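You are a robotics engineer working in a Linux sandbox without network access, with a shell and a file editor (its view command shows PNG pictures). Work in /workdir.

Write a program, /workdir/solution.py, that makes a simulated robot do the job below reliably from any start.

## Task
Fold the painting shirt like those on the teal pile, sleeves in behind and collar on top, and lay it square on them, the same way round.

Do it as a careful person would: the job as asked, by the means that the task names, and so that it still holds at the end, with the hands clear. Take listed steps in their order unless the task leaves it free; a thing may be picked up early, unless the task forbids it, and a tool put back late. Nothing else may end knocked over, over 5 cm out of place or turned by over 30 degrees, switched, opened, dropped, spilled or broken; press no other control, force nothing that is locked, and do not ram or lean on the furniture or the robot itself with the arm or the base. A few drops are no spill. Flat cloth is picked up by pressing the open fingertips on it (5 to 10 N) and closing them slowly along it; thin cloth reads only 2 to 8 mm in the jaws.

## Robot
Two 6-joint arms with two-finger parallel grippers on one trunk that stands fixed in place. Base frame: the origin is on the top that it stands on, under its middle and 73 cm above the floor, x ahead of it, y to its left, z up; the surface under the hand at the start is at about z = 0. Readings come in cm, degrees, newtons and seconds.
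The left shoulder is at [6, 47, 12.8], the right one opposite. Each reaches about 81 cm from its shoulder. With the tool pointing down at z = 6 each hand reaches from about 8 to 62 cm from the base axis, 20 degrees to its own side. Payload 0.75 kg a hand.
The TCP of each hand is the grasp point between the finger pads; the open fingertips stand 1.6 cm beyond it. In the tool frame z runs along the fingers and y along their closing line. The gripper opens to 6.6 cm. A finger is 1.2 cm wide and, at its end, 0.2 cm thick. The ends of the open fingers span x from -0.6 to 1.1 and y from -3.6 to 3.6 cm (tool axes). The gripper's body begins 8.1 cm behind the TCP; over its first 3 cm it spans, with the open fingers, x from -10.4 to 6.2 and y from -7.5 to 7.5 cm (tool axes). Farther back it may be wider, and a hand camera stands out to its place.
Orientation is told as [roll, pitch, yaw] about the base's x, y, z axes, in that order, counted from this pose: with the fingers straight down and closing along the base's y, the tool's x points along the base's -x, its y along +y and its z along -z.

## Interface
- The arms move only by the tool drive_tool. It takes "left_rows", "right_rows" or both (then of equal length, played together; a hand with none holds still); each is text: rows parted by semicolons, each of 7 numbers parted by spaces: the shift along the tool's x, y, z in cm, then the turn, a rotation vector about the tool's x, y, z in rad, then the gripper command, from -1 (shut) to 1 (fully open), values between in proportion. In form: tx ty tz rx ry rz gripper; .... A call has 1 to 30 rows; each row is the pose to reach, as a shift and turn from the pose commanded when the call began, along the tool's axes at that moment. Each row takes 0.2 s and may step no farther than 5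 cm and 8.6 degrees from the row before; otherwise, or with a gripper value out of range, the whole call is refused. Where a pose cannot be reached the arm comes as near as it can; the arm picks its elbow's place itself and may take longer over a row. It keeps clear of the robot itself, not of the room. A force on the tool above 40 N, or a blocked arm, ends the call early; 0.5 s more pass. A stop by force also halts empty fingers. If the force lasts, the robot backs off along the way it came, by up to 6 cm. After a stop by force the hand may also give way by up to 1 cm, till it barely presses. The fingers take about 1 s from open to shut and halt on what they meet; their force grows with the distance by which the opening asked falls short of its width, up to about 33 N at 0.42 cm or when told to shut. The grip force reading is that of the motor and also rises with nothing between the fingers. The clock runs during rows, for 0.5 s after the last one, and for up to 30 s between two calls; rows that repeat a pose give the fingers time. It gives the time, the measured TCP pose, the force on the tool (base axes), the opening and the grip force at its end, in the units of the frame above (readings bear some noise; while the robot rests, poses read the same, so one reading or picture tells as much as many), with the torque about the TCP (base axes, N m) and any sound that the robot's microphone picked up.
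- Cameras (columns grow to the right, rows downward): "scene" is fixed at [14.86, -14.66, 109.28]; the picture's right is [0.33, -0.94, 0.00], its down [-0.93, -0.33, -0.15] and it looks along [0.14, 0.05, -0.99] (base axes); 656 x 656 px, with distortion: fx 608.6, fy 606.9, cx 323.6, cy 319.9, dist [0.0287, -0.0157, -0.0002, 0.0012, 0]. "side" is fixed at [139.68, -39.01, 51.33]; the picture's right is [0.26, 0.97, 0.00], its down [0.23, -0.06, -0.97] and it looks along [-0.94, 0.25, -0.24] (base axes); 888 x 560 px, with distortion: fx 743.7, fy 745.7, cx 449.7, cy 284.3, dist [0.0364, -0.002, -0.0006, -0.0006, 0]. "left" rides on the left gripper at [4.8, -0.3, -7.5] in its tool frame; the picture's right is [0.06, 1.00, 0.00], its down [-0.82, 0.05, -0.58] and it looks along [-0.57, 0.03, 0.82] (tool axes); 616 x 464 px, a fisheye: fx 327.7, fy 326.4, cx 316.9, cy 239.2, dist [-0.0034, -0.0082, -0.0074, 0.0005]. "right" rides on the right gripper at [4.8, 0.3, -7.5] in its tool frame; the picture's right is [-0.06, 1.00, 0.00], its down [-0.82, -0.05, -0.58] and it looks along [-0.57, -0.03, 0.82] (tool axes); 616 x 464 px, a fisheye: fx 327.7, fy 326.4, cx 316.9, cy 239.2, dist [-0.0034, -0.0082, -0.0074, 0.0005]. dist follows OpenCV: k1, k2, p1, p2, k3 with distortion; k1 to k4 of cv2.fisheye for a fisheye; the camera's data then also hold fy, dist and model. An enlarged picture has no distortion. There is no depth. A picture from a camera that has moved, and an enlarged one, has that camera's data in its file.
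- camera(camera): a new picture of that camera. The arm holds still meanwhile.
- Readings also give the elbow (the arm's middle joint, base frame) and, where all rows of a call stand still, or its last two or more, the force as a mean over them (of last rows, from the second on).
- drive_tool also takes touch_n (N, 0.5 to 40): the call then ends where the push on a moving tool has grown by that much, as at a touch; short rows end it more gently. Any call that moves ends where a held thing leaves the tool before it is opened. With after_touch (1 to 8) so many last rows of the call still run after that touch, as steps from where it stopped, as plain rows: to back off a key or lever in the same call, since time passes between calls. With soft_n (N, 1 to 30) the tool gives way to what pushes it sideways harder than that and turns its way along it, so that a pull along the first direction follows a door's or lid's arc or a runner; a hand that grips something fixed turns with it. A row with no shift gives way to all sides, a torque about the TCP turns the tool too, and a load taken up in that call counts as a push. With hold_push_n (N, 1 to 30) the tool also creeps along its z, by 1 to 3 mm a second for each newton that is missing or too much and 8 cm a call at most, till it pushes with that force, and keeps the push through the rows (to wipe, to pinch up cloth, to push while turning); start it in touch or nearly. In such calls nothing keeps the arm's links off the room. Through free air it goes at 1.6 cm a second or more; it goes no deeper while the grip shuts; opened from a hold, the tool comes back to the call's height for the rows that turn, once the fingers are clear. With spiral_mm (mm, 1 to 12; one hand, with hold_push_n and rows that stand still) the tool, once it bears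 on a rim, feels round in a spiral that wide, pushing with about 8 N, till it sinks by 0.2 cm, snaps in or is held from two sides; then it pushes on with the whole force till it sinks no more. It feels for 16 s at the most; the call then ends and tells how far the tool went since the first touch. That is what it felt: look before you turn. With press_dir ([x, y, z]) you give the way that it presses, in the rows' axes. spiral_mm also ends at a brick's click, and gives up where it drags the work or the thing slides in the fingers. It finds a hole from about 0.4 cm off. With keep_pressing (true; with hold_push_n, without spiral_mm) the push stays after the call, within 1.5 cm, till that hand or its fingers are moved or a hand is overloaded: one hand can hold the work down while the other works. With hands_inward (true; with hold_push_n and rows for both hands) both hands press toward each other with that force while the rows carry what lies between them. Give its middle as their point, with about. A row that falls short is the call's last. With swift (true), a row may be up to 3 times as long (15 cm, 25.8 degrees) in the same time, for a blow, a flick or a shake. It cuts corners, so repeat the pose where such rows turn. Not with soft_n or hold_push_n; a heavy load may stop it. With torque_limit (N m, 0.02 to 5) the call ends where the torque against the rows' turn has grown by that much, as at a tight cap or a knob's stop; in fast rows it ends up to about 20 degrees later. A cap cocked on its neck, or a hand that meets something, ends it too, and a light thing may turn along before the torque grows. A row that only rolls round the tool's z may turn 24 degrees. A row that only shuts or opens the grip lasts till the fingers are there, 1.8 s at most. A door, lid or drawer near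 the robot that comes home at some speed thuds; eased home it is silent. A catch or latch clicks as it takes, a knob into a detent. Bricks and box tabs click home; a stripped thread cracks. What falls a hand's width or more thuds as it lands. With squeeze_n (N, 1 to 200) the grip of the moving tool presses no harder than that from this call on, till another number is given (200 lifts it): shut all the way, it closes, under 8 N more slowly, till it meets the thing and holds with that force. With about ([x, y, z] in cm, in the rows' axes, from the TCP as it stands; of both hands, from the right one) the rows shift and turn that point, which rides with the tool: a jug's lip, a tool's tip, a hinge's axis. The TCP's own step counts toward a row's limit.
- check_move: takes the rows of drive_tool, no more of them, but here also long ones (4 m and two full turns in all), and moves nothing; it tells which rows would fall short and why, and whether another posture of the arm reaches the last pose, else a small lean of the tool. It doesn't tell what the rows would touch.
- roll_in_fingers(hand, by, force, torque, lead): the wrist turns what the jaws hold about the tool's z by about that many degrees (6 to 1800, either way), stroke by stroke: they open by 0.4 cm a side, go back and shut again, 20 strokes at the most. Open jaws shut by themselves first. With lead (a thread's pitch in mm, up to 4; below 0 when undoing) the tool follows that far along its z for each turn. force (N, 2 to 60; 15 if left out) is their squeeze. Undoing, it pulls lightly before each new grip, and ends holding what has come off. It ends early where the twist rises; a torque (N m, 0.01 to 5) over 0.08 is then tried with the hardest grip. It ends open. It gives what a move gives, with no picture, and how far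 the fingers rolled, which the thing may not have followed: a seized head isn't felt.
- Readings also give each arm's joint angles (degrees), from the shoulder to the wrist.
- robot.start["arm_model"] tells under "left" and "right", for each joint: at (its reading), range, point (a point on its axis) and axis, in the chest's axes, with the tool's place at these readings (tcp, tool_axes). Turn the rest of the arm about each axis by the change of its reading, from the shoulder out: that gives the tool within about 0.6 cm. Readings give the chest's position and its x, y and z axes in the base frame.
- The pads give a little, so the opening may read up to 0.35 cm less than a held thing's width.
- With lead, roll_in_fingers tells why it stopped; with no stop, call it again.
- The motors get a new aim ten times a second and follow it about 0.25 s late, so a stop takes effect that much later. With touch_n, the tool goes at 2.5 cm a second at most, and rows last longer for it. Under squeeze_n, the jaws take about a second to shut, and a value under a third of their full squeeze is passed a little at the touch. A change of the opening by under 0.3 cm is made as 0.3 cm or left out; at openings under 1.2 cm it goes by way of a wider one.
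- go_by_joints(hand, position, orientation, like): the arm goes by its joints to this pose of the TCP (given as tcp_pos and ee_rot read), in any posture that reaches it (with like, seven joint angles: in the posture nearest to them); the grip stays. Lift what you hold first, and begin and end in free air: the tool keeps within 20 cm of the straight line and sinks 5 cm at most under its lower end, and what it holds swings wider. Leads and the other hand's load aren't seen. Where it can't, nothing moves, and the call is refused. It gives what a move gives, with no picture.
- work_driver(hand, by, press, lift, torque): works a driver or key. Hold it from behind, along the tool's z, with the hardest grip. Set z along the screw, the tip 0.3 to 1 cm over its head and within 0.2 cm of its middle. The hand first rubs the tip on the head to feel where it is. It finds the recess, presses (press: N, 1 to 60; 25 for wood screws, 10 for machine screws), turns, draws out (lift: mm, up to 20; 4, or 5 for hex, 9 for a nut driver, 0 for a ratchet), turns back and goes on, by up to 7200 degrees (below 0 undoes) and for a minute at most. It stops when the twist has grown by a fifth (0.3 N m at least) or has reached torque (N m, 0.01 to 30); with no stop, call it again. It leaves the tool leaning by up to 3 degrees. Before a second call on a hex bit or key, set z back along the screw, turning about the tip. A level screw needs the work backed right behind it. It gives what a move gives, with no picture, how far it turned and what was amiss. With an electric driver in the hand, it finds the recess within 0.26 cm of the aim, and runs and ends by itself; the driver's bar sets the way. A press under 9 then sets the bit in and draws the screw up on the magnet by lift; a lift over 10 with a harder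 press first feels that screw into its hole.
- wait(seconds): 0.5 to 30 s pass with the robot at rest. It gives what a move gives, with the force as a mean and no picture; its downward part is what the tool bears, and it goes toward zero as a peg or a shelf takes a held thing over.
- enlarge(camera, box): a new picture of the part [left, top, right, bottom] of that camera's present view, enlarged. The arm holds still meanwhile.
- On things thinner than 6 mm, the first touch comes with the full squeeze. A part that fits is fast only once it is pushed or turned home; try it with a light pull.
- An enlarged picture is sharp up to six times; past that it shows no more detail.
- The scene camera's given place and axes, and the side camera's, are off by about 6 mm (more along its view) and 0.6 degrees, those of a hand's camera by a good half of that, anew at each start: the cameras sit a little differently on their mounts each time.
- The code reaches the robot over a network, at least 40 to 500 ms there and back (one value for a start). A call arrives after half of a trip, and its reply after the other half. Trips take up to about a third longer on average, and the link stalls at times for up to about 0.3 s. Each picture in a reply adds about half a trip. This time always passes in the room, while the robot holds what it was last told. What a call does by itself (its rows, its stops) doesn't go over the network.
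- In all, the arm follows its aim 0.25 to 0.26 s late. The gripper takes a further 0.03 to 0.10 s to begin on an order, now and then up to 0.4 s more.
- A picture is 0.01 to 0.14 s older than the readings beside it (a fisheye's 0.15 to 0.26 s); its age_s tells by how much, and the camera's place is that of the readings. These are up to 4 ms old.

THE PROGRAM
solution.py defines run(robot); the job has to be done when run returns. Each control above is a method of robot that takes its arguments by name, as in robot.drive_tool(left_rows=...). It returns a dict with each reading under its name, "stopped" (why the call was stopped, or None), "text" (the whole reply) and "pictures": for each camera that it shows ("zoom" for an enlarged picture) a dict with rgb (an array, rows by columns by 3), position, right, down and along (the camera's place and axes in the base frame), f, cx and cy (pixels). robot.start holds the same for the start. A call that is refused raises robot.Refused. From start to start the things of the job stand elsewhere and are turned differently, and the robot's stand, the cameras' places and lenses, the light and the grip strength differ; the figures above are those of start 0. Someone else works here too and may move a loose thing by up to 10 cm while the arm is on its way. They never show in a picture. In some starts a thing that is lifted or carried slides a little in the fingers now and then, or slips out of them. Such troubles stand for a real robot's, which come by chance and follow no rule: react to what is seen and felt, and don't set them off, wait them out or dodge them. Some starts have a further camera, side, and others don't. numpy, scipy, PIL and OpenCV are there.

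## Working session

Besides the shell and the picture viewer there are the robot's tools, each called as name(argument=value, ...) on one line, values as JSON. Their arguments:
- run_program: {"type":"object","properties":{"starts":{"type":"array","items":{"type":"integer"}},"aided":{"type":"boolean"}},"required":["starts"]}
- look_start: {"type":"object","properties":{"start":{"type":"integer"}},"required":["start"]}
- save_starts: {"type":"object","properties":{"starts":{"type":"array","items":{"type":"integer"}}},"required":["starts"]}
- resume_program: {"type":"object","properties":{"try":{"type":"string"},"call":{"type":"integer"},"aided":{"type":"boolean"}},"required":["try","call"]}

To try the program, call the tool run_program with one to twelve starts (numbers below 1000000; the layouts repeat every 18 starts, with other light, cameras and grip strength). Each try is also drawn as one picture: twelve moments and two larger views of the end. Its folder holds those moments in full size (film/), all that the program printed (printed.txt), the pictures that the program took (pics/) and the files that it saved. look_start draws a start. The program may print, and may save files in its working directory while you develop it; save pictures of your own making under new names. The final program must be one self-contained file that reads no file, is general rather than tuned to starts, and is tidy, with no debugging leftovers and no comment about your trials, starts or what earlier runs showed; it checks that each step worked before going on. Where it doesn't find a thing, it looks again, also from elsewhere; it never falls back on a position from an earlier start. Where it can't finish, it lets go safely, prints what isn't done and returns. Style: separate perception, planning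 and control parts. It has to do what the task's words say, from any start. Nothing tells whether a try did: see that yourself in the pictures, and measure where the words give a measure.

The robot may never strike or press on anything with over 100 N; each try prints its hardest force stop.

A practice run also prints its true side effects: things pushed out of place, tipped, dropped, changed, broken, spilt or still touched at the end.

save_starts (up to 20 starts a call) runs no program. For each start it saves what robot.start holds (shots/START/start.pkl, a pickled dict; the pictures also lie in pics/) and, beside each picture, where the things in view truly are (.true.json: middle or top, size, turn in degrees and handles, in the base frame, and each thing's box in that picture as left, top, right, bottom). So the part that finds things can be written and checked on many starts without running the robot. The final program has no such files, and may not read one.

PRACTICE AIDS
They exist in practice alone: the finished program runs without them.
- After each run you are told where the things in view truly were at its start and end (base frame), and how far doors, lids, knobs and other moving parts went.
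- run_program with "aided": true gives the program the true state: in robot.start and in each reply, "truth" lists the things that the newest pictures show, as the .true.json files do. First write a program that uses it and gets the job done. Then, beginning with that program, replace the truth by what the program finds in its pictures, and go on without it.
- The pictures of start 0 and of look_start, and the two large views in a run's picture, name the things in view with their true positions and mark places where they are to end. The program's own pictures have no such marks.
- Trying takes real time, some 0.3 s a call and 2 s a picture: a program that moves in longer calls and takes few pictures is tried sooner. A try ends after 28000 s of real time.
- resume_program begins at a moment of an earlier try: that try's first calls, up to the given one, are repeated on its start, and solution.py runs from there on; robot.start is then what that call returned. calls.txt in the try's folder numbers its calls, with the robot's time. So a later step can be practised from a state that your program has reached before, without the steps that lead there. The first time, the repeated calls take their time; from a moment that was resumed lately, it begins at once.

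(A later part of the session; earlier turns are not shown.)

run_program(starts=[0,1,2,3,4,5,6,7,8,9,10,11], aided=true)

```text
start 0: the program ran to its end; ended at 188 s after 89 calls; force stops 0; side effects: smock is still touched; picture: runs/044_start0/film.png
truly, at the start (base frame, cm): teal painting shirt middle [31.2, 23.9, 3.2], its own corners (two of the hem, then the upper outer ends) [[23.6, 21.7, 0.1], [30.5, 24.1, 0.1], [38.2, 15.3, 0.1], [24.2, 30.2, 0.1]], the middle of its top edge [39.9, 23.5, 0.5], 20% lying open; folded teal shirt middle [34.0, 47.7, 3.1], turned 104.0 degrees; folded teal shirt middle [33.0, 46.5, 1.0], turned 101.0 degrees
truly, at the end (base frame, cm): teal painting shirt middle [26.2, -1.4, 1.5], its own corners (two of the hem, then the upper outer ends) [[48.1, 2.1, 2.2], [47.5, -13.5, 0.2], [16.4, -7.1, 11.5], [17.4, -1.0, 1.6]], the middle of its top edge [6.8, 0.9, 0.2], 58% lying open
EXC Setback('stopped in row 11 (left hand): the held thing left the tool; the commanded pose is now the measured one')

start 1: the program ran to its end; ended at 121 s after 76 calls; force stops 0; side effects: none; picture: runs/044_start1/film.png
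truly, at the start (base frame, cm): teal painting shirt middle [30.0, 26.1, 3.2], its own corners (two of the hem, then the upper outer ends) [[22.1, 25.6, 0.1], [29.3, 26.5, 0.1], [35.0, 16.3, 0.1], [24.4, 33.8, 0.1]], the middle of its top edge [38.4, 23.9, 0.5], 20% lying open; folded teal shirt middle [30.8, 48.1, 3.1], turned 82.0 degrees; folded teal shirt middle [29.8, 48.5, 1.0], turned 79.0 degrees
truly, at the end (base frame, cm): teal painting shirt middle [27.3, -41.0, 0.8], its own corners (two of the hem, then the upper outer ends) [[32.5, -15.8, 0.7], [47.7, -38.1, 0.2], [34.1, -64.8, 1.1], [13.0, -27.6, 1.5]], the middle of its top edge [23.5, -48.1, 0.8], 74% lying open; folded teal shirt middle [30.8, 48.1, 3.1], turned 82.0 degrees; folded teal shirt middle [29.8, 48.5, 1.0], turned 79.0 degrees
Spreading anew: the way is out of reach
Spreading anew: the left hand can't reach [ 50.7 -37.8   0. ]
EXC Setback("the shirt doesn't lie open")

start 2: the program ran to its end; ended at 223 s after 121 calls; force stops 0; side effects: smock is still touched; picture: runs/044_start2/film.png
truly, at the start (base frame, cm): teal painting shirt middle [16.0, 6.2, 3.2], its own corners (two of the hem, then the upper outer ends) [[8.3, 4.5, 0.1], [15.3, 6.4, 0.1], [22.5, -2.8, 0.1], [9.4, 12.9, 0.1]], the middle of its top edge [24.7, 5.3, 0.5], 20% lying open; folded teal shirt middle [31.0, 43.1, 3.1], turned 78.0 degrees; folded teal shirt middle [30.0, 43.3, 1.0], turned 75.0 degrees
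truly, at the end (base frame, cm): teal painting shirt middle [27.4, -1.6, 1.6], its own corners (two of the hem, then the upper outer ends) [[49.4, 3.0, 2.0], [48.5, -8.1, 2.2], [16.1, -9.4, 8.2], [16.9, -2.6, 1.1]], the middle of its top edge [8.4, 1.6, 0.2], 51% lying open
EXC Setback('the way is out of reach')

start 3: the program ran to its end; ended at 203 s after 93 calls; force stops 0; side effects: none; picture: runs/044_start3/film.png
truly, at the start (base frame, cm): teal painting shirt middle [25.5, 18.0, 3.2], its own corners (two of the hem, then the upper outer ends) [[17.6, 19.1, 0.1], [24.9, 18.4, 0.1], [28.4, 7.3, 0.1], [21.6, 26.6, 0.1]], the middle of its top edge [33.2, 14.1, 0.5], 21% lying open; folded teal shirt middle [39.3, 34.9, 3.1], turned 84.0 degrees; folded teal shirt middle [38.3, 35.2, 1.0], turned 81.0 degrees
truly, at the end (base frame, cm): teal painting shirt middle [26.5, -3.7, 0.4], its own corners (two of the hem, then the upper outer ends) [[49.3, 11.4, 1.2], [48.7, -18.9, 0.3], [16.6, -23.2, 0.1], [18.4, 17.3, 0.1]], the middle of its top edge [6.9, -3.6, 0.2], 95% lying open; folded teal shirt middle [38.3, 35.2, 1.0], turned 81.0 degrees; folded teal shirt middle [39.3, 34.9, 3.1], turned 84.0 degrees
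EXC Setback("the shirt doesn't lie open")

start 4: the program ran to its end; ended at 148 s after 91 calls; force stops 0; side effects: none; picture: runs/044_start4/film.png
truly, at the start (base frame, cm): teal painting shirt middle [21.5, 17.4, 3.2], its own corners (two of the hem, then the upper outer ends) [[13.6, 17.7, 0.1], [20.9, 17.8, 0.1], [25.4, 7.1, 0.1], [16.8, 25.6, 0.1]], the middle of its top edge [29.6, 14.3, 0.5], 20% lying open; folded teal shirt middle [31.0, 38.4, 3.1], turned 88.0 degrees; folded teal shirt middle [30.0, 38.3, 1.0], turned 85.0 degrees
truly, at the end (base frame, cm): teal painting shirt middle [37.4, 0.0, 0.8], its own corners (two of the hem, then the upper outer ends) [[56.2, 15.1, 0.2], [54.8, -13.9, 0.4], [29.0, -19.4, 0.7], [26.1, 16.4, 1.1]], the middle of its top edge [24.7, -2.1, 0.2], 69% lying open; folded teal shirt middle [31.0, 38.4, 3.1], turned 88.0 degrees; folded teal shirt middle [30.0, 38.3, 1.0], turned 85.0 degrees
Spreading anew: the jaws shut on nothing
Spreading anew: the way is out of reach
EXC Setback("the shirt doesn't lie open")

start 5: the program ran to its end; ended at 234 s after 126 calls; force stops 0; side effects: none; picture: runs/044_start5/film.png
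truly, at the start (base frame, cm): teal painting shirt middle [32.0, 9.0, 3.2], its own corners (two of the hem, then the upper outer ends) [[24.1, 8.9, 0.1], [31.4, 9.4, 0.1], [36.6, -1.0, 0.1], [26.8, 16.9, 0.1]], the middle of its top edge [40.3, 6.4, 0.5], 20% lying open; folded teal shirt middle [28.5, 34.7, 3.1], turned 80.0 degrees; folded teal shirt middle [27.5, 35.0, 1.0], turned 77.0 degrees
truly, at the end (base frame, cm): teal painting shirt middle [25.7, -4.9, 0.6], its own corners (two of the hem, then the upper outer ends) [[46.9, 2.1, 2.1], [48.5, -17.0, 0.2], [17.1, -20.9, 0.1], [15.3, -5.8, 1.0]], the middle of its top edge [5.9, -1.8, 0.2], 69% lying open
EXC Setback('the jaws take no cloth')

start 6: the program ran to its end; ended at 97 s after 52 calls; force stops 0; side effects: none; picture: runs/044_start6/film.png
truly, at the start (base frame, cm): teal painting shirt middle [27.3, 27.1, 3.2], its own corners (two of the hem, then the upper outer ends) [[19.9, 29.9, 0.1], [26.9, 27.7, 0.1], [27.9, 16.1, 0.1], [25.4, 36.4, 0.1]], the middle of its top edge [34.1, 21.7, 0.5], 20% lying open; folded teal shirt middle [41.0, 52.1, 3.1], turned 99.0 degrees; folded teal shirt middle [39.9, 51.0, 1.0], turned 96.0 degrees
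truly, at the end (base frame, cm): teal painting shirt middle [22.3, -1.9, 0.5], its own corners (two of the hem, then the upper outer ends) [[47.1, 7.2, 0.2], [37.8, -21.5, 0.8], [13.5, -23.4, 1.3], [16.2, 23.7, 1.0]], the middle of its top edge [6.5, -0.2, 0.2], 86% lying open
Spreading anew: the right hand can't reach [20.9 35.9  0. ]
Spreading anew: the right hand can't reach [21.1 35.9  0. ]
Spreading anew: the right hand can't reach [20.4 35.5  0. ]
EXC Setback("the shirt doesn't lie open")

start 7: the program ran to its end; ended at 86 s after 50 calls; force stops 0; side effects: smock is still touched; picture: runs/044_start7/film.png
truly, at the start (base frame, cm): teal painting shirt middle [34.7, 10.2, 3.2], its own corners (two of the hem, then the upper outer ends) [[27.2, 13.0, 0.1], [34.2, 10.8, 0.1], [35.2, -0.8, 0.1], [32.8, 19.5, 0.1]], the middle of its top edge [41.4, 4.7, 0.5], 20% lying open; folded teal shirt middle [32.5, 35.8, 3.1], turned 82.0 degrees; folded teal shirt middle [31.5, 36.2, 1.0], turned 79.0 degrees
truly, at the end (base frame, cm): teal painting shirt middle [41.0, 4.5, 1.9], its own corners (two of the hem, then the upper outer ends) [[51.5, 14.6, 0.6], [47.0, -8.1, 1.0], [31.3, -11.8, 0.1], [31.1, 20.0, 3.8]], the middle of its top edge [30.4, 7.6, 0.5], 50% lying open; folded teal shirt middle [32.5, 35.8, 3.1], turned 82.0 degrees; folded teal shirt middle [31.5, 36.2, 1.0], turned 79.0 degrees
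Spreading anew: the way is out of reach
EXC Setback('stopped in row 10 (right hand): the held thing left the tool; the commanded pose is now the measured one')

start 8: the program ran to its end; ended at 112 s after 64 calls; force stops 0; side effects: none; picture: runs/044_start8/film.png
truly, at the start (base frame, cm): teal painting shirt middle [22.6, 19.9, 3.2], its own corners (two of the hem, then the upper outer ends) [[14.7, 19.4, 0.1], [21.9, 20.3, 0.1], [27.7, 10.2, 0.1], [17.0, 27.5, 0.1]], the middle of its top edge [31.0, 17.8, 0.5], 20% lying open; folded teal shirt middle [38.3, 40.7, 3.1], turned 94.0 degrees; folded teal shirt middle [37.1, 40.1, 1.0], turned 91.0 degrees
truly, at the end (base frame, cm): teal painting shirt middle [26.0, -4.6, 0.6], its own corners (two of the hem, then the upper outer ends) [[49.0, 2.2, 1.6], [46.3, -18.6, 1.2], [15.1, -22.5, 0.1], [15.2, -6.1, 1.4]], the middle of its top edge [7.4, 0.7, 0.2], 70% lying open; folded teal shirt middle [38.3, 40.7, 3.1], turned 94.0 degrees; folded teal shirt middle [37.1, 40.1, 1.0], turned 91.0 degrees
EXC Setback('it found no way there; nothing moved')

start 9: the program ran to its end; ended at 63 s after 34 calls; force stops 0; side effects: none; picture: runs/044_start9/film.png
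truly, at the start (base frame, cm): teal painting shirt middle [27.6, 25.2, 3.2], its own corners (two of the hem, then the upper outer ends) [[19.8, 23.6, 0.1], [26.8, 25.4, 0.1], [33.9, 16.1, 0.1], [21.0, 32.0, 0.1]], the middle of its top edge [36.2, 24.1, 0.5], 20% lying open; folded teal shirt middle [38.9, 50.9, 3.1], turned 66.0 degrees; folded teal shirt middle [38.0, 50.5, 1.0], turned 63.0 degrees
truly, at the end (base frame, cm): teal painting shirt middle [27.3, 3.1, 1.5], its own corners (two of the hem, then the upper outer ends) [[19.3, 15.5, 0.2], [26.6, 4.9, 0.1], [27.7, -20.2, 0.9], [29.6, 25.6, 0.3]], the middle of its top edge [38.7, 1.6, 0.2], 44% lying open
Spreading anew: the right hand can't reach [20.  32.8  0. ]
Spreading anew: the right hand can't reach [20.  32.8  0. ]
Spreading anew: the right hand can't reach [20.  32.8  0. ]
Spreading anew: the right hand can't reach [19.8 31.3  0. ]
EXC Setback("the shirt doesn't lie open")

start 10: the program ran to its end; ended at 165 s after 87 calls; force stops 0; side effects: smock is still touched; picture: runs/044_start10/film.png
truly, at the start (base frame, cm): teal painting shirt middle [19.6, 10.9, 3.2], its own corners (two of the hem, then the upper outer ends) [[12.2, 13.8, 0.1], [19.1, 11.5, 0.1], [19.9, -0.1, 0.1], [17.8, 20.2, 0.1]], the middle of its top edge [26.2, 5.4, 0.5], 21% lying open; folded teal shirt middle [32.5, 46.0, 3.1], turned 92.0 degrees; folded teal shirt middle [31.5, 45.6, 1.0], turned 89.0 degrees
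truly, at the end (base frame, cm): teal painting shirt middle [27.5, 2.1, 0.6], its own corners (two of the hem, then the upper outer ends) [[48.8, 18.1, -1.0], [49.2, -11.8, -2.0], [19.5, -20.0, 0.1], [16.9, 20.2, 6.4]], the middle of its top edge [7.9, 0.9, 0.2], 92% lying open; folded teal shirt middle [31.5, 45.6, 1.0], turned 89.0 degrees; folded teal shirt middle [32.5, 46.0, 3.1], turned 92.0 degrees
EXC Setback('stopped in row 5 (right hand): the held thing left the tool; the commanded pose is now the measured one')

start 11: the program ran to its end; ended at 138 s after 63 calls; force stops 0; side effects: none; picture: runs/044_start11/film.png
truly, at the start (base frame, cm): teal painting shirt middle [23.2, 17.7, 3.2], its own corners (two of the hem, then the upper outer ends) [[15.4, 19.3, 0.1], [22.7, 18.2, 0.1], [25.5, 6.9, 0.1], [19.8, 26.6, 0.1]], the middle of its top edge [30.8, 13.4, 0.5], 20% lying open; folded teal shirt middle [32.1, 39.4, 3.1], turned 110.0 degrees; folded teal shirt middle [31.2, 38.5, 1.0], turned 107.0 degrees
truly, at the end (base frame, cm): teal painting shirt middle [25.4, -2.3, 0.5], its own corners (two of the hem, then the upper outer ends) [[43.3, 13.4, 0.2], [48.6, -15.5, 0.3], [18.0, -22.7, 1.0], [16.7, 19.2, 0.1]], the middle of its top edge [6.3, -3.3, 0.2], 94% lying open; folded teal shirt middle [31.2, 38.5, 1.0], turned 107.0 degrees; folded teal shirt middle [32.1, 39.4, 3.1], turned 110.0 degrees
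Spreading anew: the right hand can't reach [19.  27.8  0. ]
Spreading anew: the right hand can't reach [15.7 24.5  0. ]
EXC Setback("the shirt doesn't lie open")
```

```bash
cd /workdir; wc -l dev/s*.py dev/dbg.py; ls runs | tail -15
```

```text
   74 dev/s1_head.py
  454 dev/s2_see.py
  266 dev/s3_control.py
  297 dev/s4_plan.py
  274 dev/s5_job.py
   92 dev/dbg.py
 1457 total
042_start8
042_start9
043_start0
044_start0
044_start1
044_start10
044_start11
044_start2
044_start3
044_start4
044_start5
044_start6
044_start7
044_start8
044_start9
```

```bash
cd /workdir; cat dev/s1_head.py dev/s2_see.py
```

```text
"""Spread a crumpled shirt, fold it like those on the pile and lay it on them.

Lengths are in cm and angles in degrees, in the base frame, unless said otherwise.
"""
import re
from dataclasses import dataclass

import cv2
import numpy as np
from scipy import ndimage, optimize
from scipy.spatial.transform import Rotation

HANDS = ("left", "right")
SIDE = {"left": 1.0, "right": -1.0}


class Setback(Exception):
    """A step did not work; the shirt has to be looked at again."""


class Missed(Setback):
    """The jaws shut on nothing."""


def unit(vector):
    vector = np.asarray(vector, float)
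    return vector / max(np.linalg.norm(vector), 1e-9)


def direction(angle):
    return np.array([np.cos(np.radians(angle)), np.sin(np.radians(angle))])


def bearing(vector):
    return np.degrees(np.arctan2(vector[1], vector[0]))


def wrapped(angle, period=360.0):
    return (angle + period / 2) % period - period / 2


def at_height(point, z):
    return np.array([point[0], point[1], z], float)


def turn_matrix(rotation_vector):
    return Rotation.from_rotvec(rotation_vector).as_matrix()


@dataclass(frozen=True)
class Place:
    """Where a flat thing lies: a point on it, and the way from its collar toward its other end."""
    origin: np.ndarray
    heading: float

    @property
    def axes(self):
        return np.array([direction(self.heading), direction(self.heading + 90.0)])

    def point(self, ahead, left=0.0):
        return self.points([ahead, left])

    def points(self, local):
        return self.origin + np.asarray(local, float) @ self.axes

    def local(self, points):
        return (np.asarray(points, float) - self.origin) @ self.axes.T

    def moved_like(self, before, after):
        """This place after the rigid motion that takes before to after."""
        return Place(after.points(before.local(self.origin)), self.heading + after.heading - before.heading)

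    def differs(self, other):
        return np.linalg.norm(self.origin - other.origin), abs(wrapped(self.heading - other.heading))


# ---------------------------------------------------------------------------
# Perception: pictures and top views
# ---------------------------------------------------------------------------

CELL = 0.25
CORNER = np.array([-8.0, -50.0])
GRID = CORNER + CELL * np.stack(np.meshgrid(np.arange(296), np.arange(496), indexing="ij"), axis=-1)


def lifted(points, z):
    points = np.asarray(points, float)
    return np.concatenate([points, np.full(points.shape[:-1] + (1,), z)], axis=-1)


def project(camera, points):
    """The column and row at which each point shows; far outside the picture if it doesn't."""
    offset = np.asarray(points, float) - camera["position"]
    x, y, z = (offset @ np.asarray(camera[axis], float) for axis in ("right", "down", "along"))
    k = camera.get("dist")
    if camera.get("model") == "fisheye":
        radius = np.hypot(x, y) + 1e-9
        angle = np.arctan2(radius, z)
        scale = angle * np.polyval([k[3], k[2], k[1], k[0], 1.0], angle ** 2) / radius
        u, v, shown = x * scale, y * scale, angle < 1.0
    else:
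        u, v = x / np.maximum(z, 1.0), y / np.maximum(z, 1.0)
        square = u * u + v * v
        shown = (z > 1.0) & (square < 2.0)
        if k is not None:
            scale = np.polyval([k[4], k[1], k[0], 1.0], square)
            u, v = (u * scale + 2 * k[2] * u * v + k[3] * (square + 2 * u * u),
                    v * scale + 2 * k[3] * u * v + k[2] * (square + 2 * v * v))
    pixels = np.stack([camera["f"] * u + camera["cx"], camera.get("fy", camera["f"]) * v + camera["cy"]], axis=-1)
    return np.where(shown[..., None], pixels, -1e4)


def in_picture(camera, pixels, margin=2.0):
    """Which pixels lie in the picture and, for a hand's camera, beside or between its open fingers."""
    rows, columns = camera["rgb"].shape[:2]
    shown = np.all((pixels > margin) & (pixels < np.array([columns, rows]) - 1.0 - margin), axis=-1)
    if camera.get("model") == "fisheye":
        aside, below = np.abs(pixels[..., 0] - camera["cx"]), pixels[..., 1] - camera["cy"]
        shown &= (below + margin < np.clip(0.4 * aside - 104.0, -74.0, -15.0)) | (aside + margin < 58.0 + 0.16 * below)
    return shown


def at_pixels(image, pixels):
    return ndimage.map_coordinates(image, [pixels[..., 1], pixels[..., 0]], order=1, mode="nearest")


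def adjusted(camera, error):
    """The camera shifted by error[:3] and turned by error[3:] (degrees)."""
    turn = turn_matrix(np.radians(error[3:]))
    return {**camera, "position": np.asarray(camera["position"], float) + error[:3],
            **{axis: turn @ np.asarray(camera[axis], float) for axis in ("right", "down", "along")}}


def colours(camera):
    """How much greener, bluer and brighter than the wooden top each pixel is, as logarithms."""
    logs = np.log(cv2.GaussianBlur(np.asarray(camera["rgb"], np.float32), (0, 0), 0.8) + 2.0)
    pixels = project(camera, lifted(GRID[40:220:2, 20:420:2], 0.0))
    columns, rows = pixels[in_picture(camera, pixels)].astype(int).T
    table = logs[rows, columns] if len(rows) > 200 else logs.reshape(-1, 3)
    wood = table[(table[:, 0] > table[:, 2] + 0.2) & (table[:, 1] > table[:, 2] + 0.05)]
    logs = logs - np.median(wood if len(wood) > 50 else table, axis=0)
    return logs[..., 1] - logs[..., 0], logs[..., 2] - logs[..., 0], logs.mean(axis=-1)


def disc(radius):
    size = 2 * int(round(radius / CELL)) + 1
    return cv2.getStructuringElement(cv2.MORPH_ELLIPSE, (size, size))


def grown(mask, by):
    """The mask with its edge moved out by so many cm, or in if by is negative."""
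    operation = cv2.dilate if by > 0 else cv2.erode
    return operation(mask.astype(np.uint8), disc(abs(by))) > 0


def signed_distance(mask):
    """The distance to the mask's edge in cells, negative inside."""
    return np.where(mask, 0.5 - ndimage.distance_transform_edt(mask), ndimage.distance_transform_edt(~mask) - 0.5)


def sample(field, points):
    cells = (np.asarray(points, float) - CORNER) / CELL
    return ndimage.map_coordinates(np.asarray(field, np.float32), np.moveaxis(cells, -1, 0), order=1, mode="nearest")


def outline(mask, smoothing=0.3):
    """The mask's edge as evenly spaced points, counterclockwise."""
    contours, _ = cv2.findContours(mask.astype(np.uint8), cv2.RETR_EXTERNAL, cv2.CHAIN_APPROX_NONE)
    points = CORNER + CELL * max(contours, key=len)[:, 0, ::-1]
    points = ndimage.gaussian_filter1d(points, smoothing / CELL, axis=0, mode="wrap")
    following = np.roll(points, -1, axis=0)
    if np.sum(points[:, 0] * following[:, 1] - points[:, 1] * following[:, 0]) < 0:
        points = points[::-1]
    points = np.vstack([points, points[:1]])
    walked = np.concatenate([[0.0], np.cumsum(np.linalg.norm(np.diff(points, axis=0), axis=1))])
    return np.column_stack([np.interp(np.arange(0.0, walked[-1], CELL), walked, points[:, k]) for k in (0, 1)])


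@dataclass
class TopView:
    """The table as seen from straight above, true to scale at one height."""
    cloth: np.ndarray
    seen: np.ndarray
    petals: np.ndarray
    shade: np.ndarray

    @classmethod
    def of(cls, camera, z):
        pixels = project(camera, lifted(GRID, z))
        shown = in_picture(camera, pixels)
        green, blue, bright = (at_pixels(channel, pixels) for channel in colours(camera))
        purple = grown(grown(shown & (green < -0.2) & (blue > 0.1) & (bright > -1.6), -0.25), 0.25)
        white = shown & (green < 0.32) & (blue > 0.3) & (bright > -0.1) & grown(purple, 3.5)
        flower = purple | white
        cloth = (shown & (green > 0.32) & (blue > 0.4)) | flower
        cloth |= grown(grown(cloth, 0.5), -0.5) & grown(flower, 1.0)
        holes, count = ndimage.label(~cloth)
        cloth |= (np.bincount(holes.ravel()) * CELL ** 2 < 12.0)[holes]
        robot = grown(grown(~cloth & (bright < -0.55) & (blue > 0.08), -0.5), 0.75)
        return cls(cloth, shown & (cloth | ~robot), purple.astype(float) - white, bright)

    def filled_in(self, other):
        gaps = ~grown(self.seen, -0.5) & other.seen
        return TopView(*(np.where(gaps, getattr(other, name), getattr(self, name))
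                         for name in ("cloth", "seen", "petals", "shade")))

    def shirt(self, pile=None):
        """The largest stretch of cloth that isn't the pile, or None."""
        cloth = self.cloth if pile is None else self.cloth & (outside(pile, PILE_HALF, GRID) > 2.2)
        pieces, count = ndimage.label(grown(grown(cloth, -0.25), 0.25))
        areas = np.bincount(pieces.ravel(), minlength=2)[1:] * CELL ** 2
        return pieces == 1 + np.argmax(areas) if areas.max() > 60.0 else None

    def cut_off(self, mask):
        """The points at which the mask runs out of sight."""
        return GRID[mask & grown(~self.seen & (np.linalg.norm(GRID, axis=-1) > 9.0), 0.5)]


def matched(camera, view, z):
    """The hand camera turned so that it shows the cloth's edge where the view has it."""
    edge = GRID[view.cloth & ~grown(view.cloth, -0.25) & grown(view.seen, -1.0)]
    points = lifted(edge, z)
    points = points[in_picture(camera, project(camera, points), 12.0)]
    if len(points) < 60:
        return camera
    green, blue, _ = colours(camera)
    distance = signed_distance(ndimage.binary_fill_holes((green > 0.32) & (blue > 0.4)))

    def misfit(error):
        off = at_pixels(distance, project(adjusted(camera, error), points)) / 3.0 + 0.3
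        return np.concatenate([np.arcsinh(off) / np.sqrt(1.0 + np.abs(off) / 4.0) * np.sqrt(60.0 / len(points)),
                               error[:3] / 0.4, error[3:] / 2.5])

    guesses = [np.array([0.0, 0.0, 0.0, x, y, 0.0]) for x, y in ((0, 0), (3, 3), (3, -3), (-3, 3), (-3, -3))]
    fits = [optimize.least_squares(misfit, guess, max_nfev=30,
                                   jac=lambda error: optimize.approx_fprime(error, misfit, 0.05))
            for guess in guesses]
    return adjusted(camera, min(fits, key=lambda fit: fit.cost).x)


def edge_shift(camera, mask, around, z, reach=3.5):
    """By how much the cloth under the fingers, as the hand's camera shows it, lies off the mask."""
    steps = CELL * np.arange(-28, 29)
    near = np.stack(np.meshgrid(steps, steps, indexing="ij"), axis=-1)
    pixels = project(camera, lifted(around + near, z))
    green, blue, bright = (at_pixels(channel, pixels) for channel in colours(camera))
    table = (np.abs(green) < 0.16) & (blue < 0.25) & (bright > -0.8)
    shown = (((green > 0.32) & (blue > 0.4)).astype(float) - table) * in_picture(camera, pixels)
    shown *= np.exp(-np.sum(near ** 2, axis=-1) / 40.0) * CELL ** 2
    steps = CELL * np.arange(-28 - int(reach / CELL), 29 + int(reach / CELL))
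    wide = np.stack(np.meshgrid(steps, steps, indexing="ij"), axis=-1)
    known = np.tanh(-CELL * sample(signed_distance(mask), around + wide) / 0.3)
    score = cv2.matchTemplate(known.astype(np.float32), shown.astype(np.float32), cv2.TM_CCORR)
    shifts = -wide[28:-28, 28:-28]
    best = np.argmax(score - 0.3 * np.sum(shifts ** 2, axis=-1))
    return shifts.reshape(-1, 2)[best]


def find_fingertip(camera, tip, fingers):
    """The pixel of the shut fingers' point, looked for near where the readings put it, or None."""
    expected, behind = project(camera, [tip, tip - fingers])
    scale, way = np.linalg.norm(project(camera, tip + camera["right"]) - expected), unit(expected - behind)
    green, _, bright = colours(camera)
    rows, columns = np.nonzero((bright < -0.5) & (green < 0.32))
    pixels = np.column_stack([columns, rows]).astype(float)
    along, across = (pixels - expected) @ way / scale, (pixels - expected) @ [-way[1], way[0]] / scale
    near = (np.abs(across) < 3.2) & (np.abs(along) < 4.0)
    if near.sum() < 10 or abs(along[near].max()) > 3.2:
        return None
    point = near & (along > along[near].max() - 0.5)
    if np.ptp(across[point]) > 1.5:
        return None
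    return expected + scale * ((along[near].max() + 0.1) * way + across[point].mean() * np.array([-way[1], way[0]]))


def mounting_error(camera, tips, pixels):
    """How the camera truly sits, from the pixels at which it shows fingertips whose places are known."""
    def misfit(error):
        return np.concatenate([(project(adjusted(camera, error), tips) - pixels).ravel() / 2.0,
                               error[:3] / [0.5, 0.5, 0.8], error[3:] / 0.5])

    return optimize.least_squares(misfit, np.zeros(6), loss="soft_l1", f_scale=2.0).x


# ---------------------------------------------------------------------------
# Perception: the pile and the shirt
# ---------------------------------------------------------------------------

PILE_HALF = np.array([11.45, 9.45])
PILE_TOP = 4.2
PILE_FLOWER = 6.1

# Half the outline of the open shirt: down from the collar's tips, and out from its middle line.
HALF_SHIRT = np.array([(1.3, 0.0), (1.2, 2.3), (0.75, 4.3), (0.0, 5.3), (0.7, 5.9), (3.3, 13.9), (5.0, 18.0),
                       (10.5, 24.7), (18.9, 18.9), (16.8, 15.9), (42.9, 15.5)])
WHOLE_SHIRT = np.vstack([HALF_SHIRT[::-1], HALF_SHIRT[1:] * [1, -1]])
COLLAR_TIP, CUFF, HEM = HALF_SHIRT[3], HALF_SHIRT[7], HALF_SHIRT[-1]


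def outside(place, half, points):
    """How far points lie outside a rectangle with the given half sizes."""
    return np.linalg.norm(np.maximum(np.abs(place.local(points)) - half, 0.0), axis=-1)


def find_flowers(view):
    """Each flower print as (clearness, place), best first; the heading is only known up to quarter turns."""
    x, y = np.meshgrid(*[CELL * np.arange(-22, 23)] * 2, indexing="ij")
    ring = (np.hypot(x, y) > 1.5) & (np.hypot(x, y) < 4.8)
    wave = ring * np.exp(4j * np.arctan2(y, x)) / ring.sum()
    response = cv2.filter2D(view.petals, -1, wave.real) + 1j * cv2.filter2D(view.petals, -1, wave.imag)
    clearness = np.abs(response)
    flowers = []
    for cell in np.argwhere((clearness > 0.12) & (clearness == ndimage.maximum_filter(clearness, 33))):
        peak = (np.linalg.norm(GRID - GRID[tuple(cell)], axis=-1) < 1.5) * np.maximum(
            clearness - 0.8 * clearness[tuple(cell)], 0.0)
        middle = np.tensordot(peak, GRID, 2) / peak.sum()
        flowers.append((clearness[tuple(cell)], Place(middle, np.degrees(np.angle(response[tuple(cell)])) / 4)))
    return sorted(flowers, key=lambda flower: -flower[0])


def find_stack(view, near=None):
    """The middle and heading of a folded shirt with its flower up, if given within reach of near; or None."""
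    inner = np.array([(x, y) for x in np.linspace(-10, 10, 11) for y in np.linspace(-8, 8, 9)])
    best, best_score = None, 0.85
    for clearness, flower in find_flowers(view):
        for quarter in range(4):
            heading = wrapped(flower.heading + 90.0 * quarter)
            place = Place(flower.origin - PILE_FLOWER * direction(heading), heading)
            if near is not None and (place.differs(near)[0] > 16.0 or place.differs(near)[1] > 45.0):
                continue
            seen = sample(view.seen, place.points(inner))
            score = (sample(view.cloth, place.points(inner)) @ seen) / max(seen.sum(), 30.0) + 0.3 * clearness
            if score > best_score:
                best, best_score = place, score
    return best


def whole_flower(view, place):
    return sample(view.seen, place.points([(PILE_FLOWER + x, y) for x in (-3, 3) for y in (-3, 3)])).min() > 0.5


def resampled(line, distances):
    walked = np.concatenate([[0.0], np.cumsum(np.linalg.norm(np.diff(line, axis=0), axis=1))])
    return np.column_stack([np.interp(distances, walked, line[:, k]) for k in (0, 1)])


@dataclass
class Neckline:
    """The collar on the cloth's outline; the place's heading points from it into the shirt."""
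    place: Place
    misfit: float
    edge: np.ndarray

    def shoulder(self, side, along):
        """The point so far along the edge from the collar's middle, and the way out of the cloth there."""
        root = self.place.points(resampled(HALF_SHIRT, [8.0])[0] * [1, side])
        index = np.argmin(np.linalg.norm(self.edge - root, axis=1)) - int(round(side * (along - 8.0) / CELL))
        before, point, after = (self.edge[(index + step) % len(self.edge)] for step in (-7, 0, 7))
        return point, direction(bearing(after - before) - 90.0)


def find_neckline(mask, span=9.5):
    edge = outline(mask)
    steps = np.arange(-int(span / CELL), int(span / CELL) + 1)
    pieces = edge[(np.arange(len(edge))[:, None] + steps) % len(edge)] @ [1.0, 1j]
    best = None
    for stretch in (0.92, 1.0, 1.08):
        for depth in (1.0, 1.6):
            half = HALF_SHIRT[:7].copy()
            half[:3, 0] *= depth
            model = resampled(half * stretch, np.abs(steps) * CELL) * np.column_stack([np.ones(len(steps)), -np.sign(steps)])
            model = ndimage.gaussian_filter1d(model, 0.3 / CELL, axis=0, mode="nearest") @ [1.0, 1j]
            weight = np.where(np.abs(steps) * CELL < 7.0, 1.0, 0.4)
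            weight /= weight.sum()
            centred, middle = model - model @ weight, pieces @ weight
            turn = (pieces - middle[:, None]) @ (weight * np.conj(centred))
            turn /= np.abs(turn)
            misfit = np.sqrt(np.abs(pieces - middle[:, None] - turn[:, None] * centred) ** 2 @ weight)
            k = int(np.argmin(misfit))
            if best is None or misfit[k] < best.misfit:
                origin = middle[k] - turn[k] * (model @ weight)
                best = Neckline(Place(np.array([origin.real, origin.imag]), np.degrees(np.angle(turn[k]))),
                                misfit[k], edge)
    return best


def clean_shoulder(view, neckline, side):
    """How far from the collar's middle the shoulder runs straight, with no fold lying on it."""
    shade = ndimage.gaussian_filter(view.shade, 0.25 / CELL)
    strip = np.array([(-inward, aside) for inward in np.arange(0.9, 3.3, 0.25) for aside in np.arange(-1.0, 1.1, 0.25)])
    _, first = neckline.shoulder(side, 8.5)
    for along in np.arange(8.0, 17.1, 0.5):
        point, out = neckline.shoulder(side, along + 0.5)
        creased = np.ptp(sample(shade, Place(point, bearing(out)).points(strip))) > 0.45
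        if creased or out @ first < np.cos(np.radians(24.0)):
            return along - 0.5
    return 17.0


def outer_tips(mask):
    """The points that stick out of the cloth as (point, way out), those to the right and far from its middle first."""
    edge, middle = outline(mask, 0.5), GRID[mask].mean(axis=0)
    reach = np.linalg.norm(edge - middle, axis=1)
    peaks = np.flatnonzero(reach == ndimage.maximum_filter1d(reach, int(5.0 / CELL), mode="wrap"))
    peaks = sorted(peaks, key=lambda k: -reach[k] - 0.35 * (edge[k] - middle) @ [0.3, -0.95])
    return [(edge[k], unit(edge[k] - middle)) for k in peaks]


def edge_along(mask, start, way, limit=40.0):
    """How far from start the cloth ends in the given direction."""
    steps = np.arange(0.0, limit, 0.1)
    inside = np.flatnonzero(sample(mask, start + np.outer(steps, way)) > 0.4)
    return steps[inside[-1]] if len(inside) else 0.0


def polygon_mask(points):
    cells = np.round(16 * (np.asarray(points) - CORNER) / CELL).astype(np.int32)[:, ::-1]
    return cv2.fillPoly(np.zeros(GRID.shape[:2], np.uint8), [np.ascontiguousarray(cells)], 1, shift=4) > 0


def area(mask):
    return mask.sum() * CELL ** 2


@dataclass
class Spread:
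    """A shirt lying lengthwise; the place's origin is between the collar's tips and its heading toward the hem."""
    place: Place
    mask: np.ndarray

    def side(self, side, ahead):
        """How far out from the middle line the cloth reaches."""
        return edge_along(self.mask, self.place.point(ahead), direction(self.place.heading + 90.0 * side), 30.0)

    def top(self, left):
        return 12.0 - edge_along(self.mask, self.place.point(12.0, left), direction(self.place.heading + 180.0), 18.0)

    def hem(self, left):
        return 25.0 + edge_along(self.mask, self.place.point(25.0, left), direction(self.place.heading), 25.0)

    def cuff(self, side):
        """The sleeve's upper outer corner, in the shirt's own axes."""
        edge = self.place.local(outline(self.mask))
        return edge[np.argmax(edge @ [-0.2, side] - 100.0 * (edge[:, 0] > 24.0))]


def fit_open(view, mask, neckline):
    """Where the open shirt's outline fits the mask best."""
    distance, visible = CELL * signed_distance(mask), grown(view.seen, -1.0)
    model = resampled(np.vstack([WHOLE_SHIRT, WHOLE_SHIRT[:1]]), np.arange(0.0, 172.0, 1.0))
    weight = np.where(np.abs(model[:, 1]) > 16.5, 0.2, np.where(model[:, 0] > 42.0, 0.4, 1.0))

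    def misfit(guess):
        points = Place(guess[:2], guess[2]).points(model)
        return weight * sample(distance, points) * (0.2 + 0.8 * sample(visible, points))

    middle = GRID[mask].mean(axis=0)
    guesses = [[*middle - 21.0 * direction(heading), heading]
               for heading in (bearing(middle - neckline.place.origin), 0.0, 60.0, 120.0, 180.0, -120.0, -60.0)]
    fits = [optimize.least_squares(misfit, guess, loss="soft_l1", f_scale=0.5, x_scale=[1.0, 1.0, 3.0], max_nfev=30,
                                   jac=lambda guess: optimize.approx_fprime(guess, misfit, 0.1))
            for guess in guesses]
    best = min(fits, key=lambda fit: fit.cost).x
    return Spread(Place(best[:2], wrapped(best[2])), mask)


def open_faults(view, spread):
    """What keeps the shirt from lying open, as shares of what can be put up with; the cuffs may be tucked under."""
    whole = polygon_mask(spread.place.points(WHOLE_SHIRT))
    ahead, out = np.moveaxis(spread.place.local(GRID), -1, 0)
    hem = max(np.median([spread.hem(left) for left in range(-12, 13, 2)]), HEM[0] - 3.5)
    missing = grown(whole, -1.0) & ~spread.mask & view.seen & (np.abs(out) < HEM[1]) & (ahead < hem - 1.0)
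    return {"body": area(missing) / 12.0,
            "sleeves": max(CUFF[1] - side * spread.cuff(side)[1] for side in (1, -1)) / 6.5,
            "beyond": area(spread.mask & ~grown(whole, 1.5)) / 30.0}


def fit_strip(spread):
    """The shirt with its sides folded in, placed by its long edges and its collar."""
    rows = np.arange(6.0, 38.0, 1.0)
    middles = [(spread.side(1, row) - spread.side(-1, row)) / 2 for row in rows]
    slope, offset = np.polyfit(rows, middles, 1)
    strip = Spread(Place(spread.place.point(0.0, offset), spread.place.heading + np.degrees(np.arctan(slope))),
                   spread.mask)
    tips = np.mean([min(strip.top(side * out) for out in np.arange(3.0, 8.0, 0.25)) for side in (1, -1)])
    return Spread(Place(strip.place.point(tips), strip.place.heading), spread.mask)


def strip_faults(strip):
    sides = np.array([[strip.side(side, row) for row in np.arange(4.0, 40.0, 1.0)] for side in (1, -1)])
    width = np.median(sides.sum(axis=0))
    return {"width": abs(width - 2 * PILE_HALF[1]) / 2.2,
            "bulge": (sides.max() - width / 2) / 1.8,
            "dent": (width / 2 - sides.min()) / 3.0,
            "length": abs(np.median([strip.hem(out) for out in range(-6, 7)]) - HEM[0]) / 3.0}


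@dataclass
class Packet:
    """A folded shirt; the place's origin is its middle and its heading points to the fold."""
    place: Place
    half: np.ndarray
    sticking_out: float
    hollow: float
    flower: np.ndarray


def fit_packet(view, mask):
    flowers = [flower for _, flower in find_flowers(view) if sample(mask, [flower.origin])[0] > 0.5]
    if not flowers:
        return None
    flower, edge = flowers[0], outline(mask)
    guess = flower.heading + 90.0 * np.round((bearing(flower.origin - GRID[mask].mean(axis=0)) - flower.heading) / 90)
    fits = []
    for heading in guess + np.arange(-15.0, 15.1, 1.0):
        local = Place(flower.origin, heading).local(edge)
        low, high = np.percentile(local, [[3, 12], [88, 88]], axis=0)[:, [0, 1], [0, 1]]
        beyond = np.max(np.maximum(low - local, local - high), axis=1)
        fits.append((np.mean(np.minimum(np.abs(beyond), 1.5)), heading, low, high, beyond))
    _, heading, low, high, beyond = min(fits, key=lambda fit: fit[0])
    place = Place(Place(flower.origin, heading).points((low + high) / 2), wrapped(heading))
    return Packet(place, (high - low) / 2 + 0.1, beyond.max(), -beyond.min(), place.local(flower.origin))


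def packet_faults(packet):
    return {"length": abs(packet.half[0] - PILE_HALF[0]) / 1.1, "width": abs(packet.half[1] - PILE_HALF[1]) / 1.1,
            "sticking out": packet.sticking_out / 1.5, "hollow": packet.hollow / 3.5,
            "off the middle": abs(packet.flower[1]) / 2.0}
```

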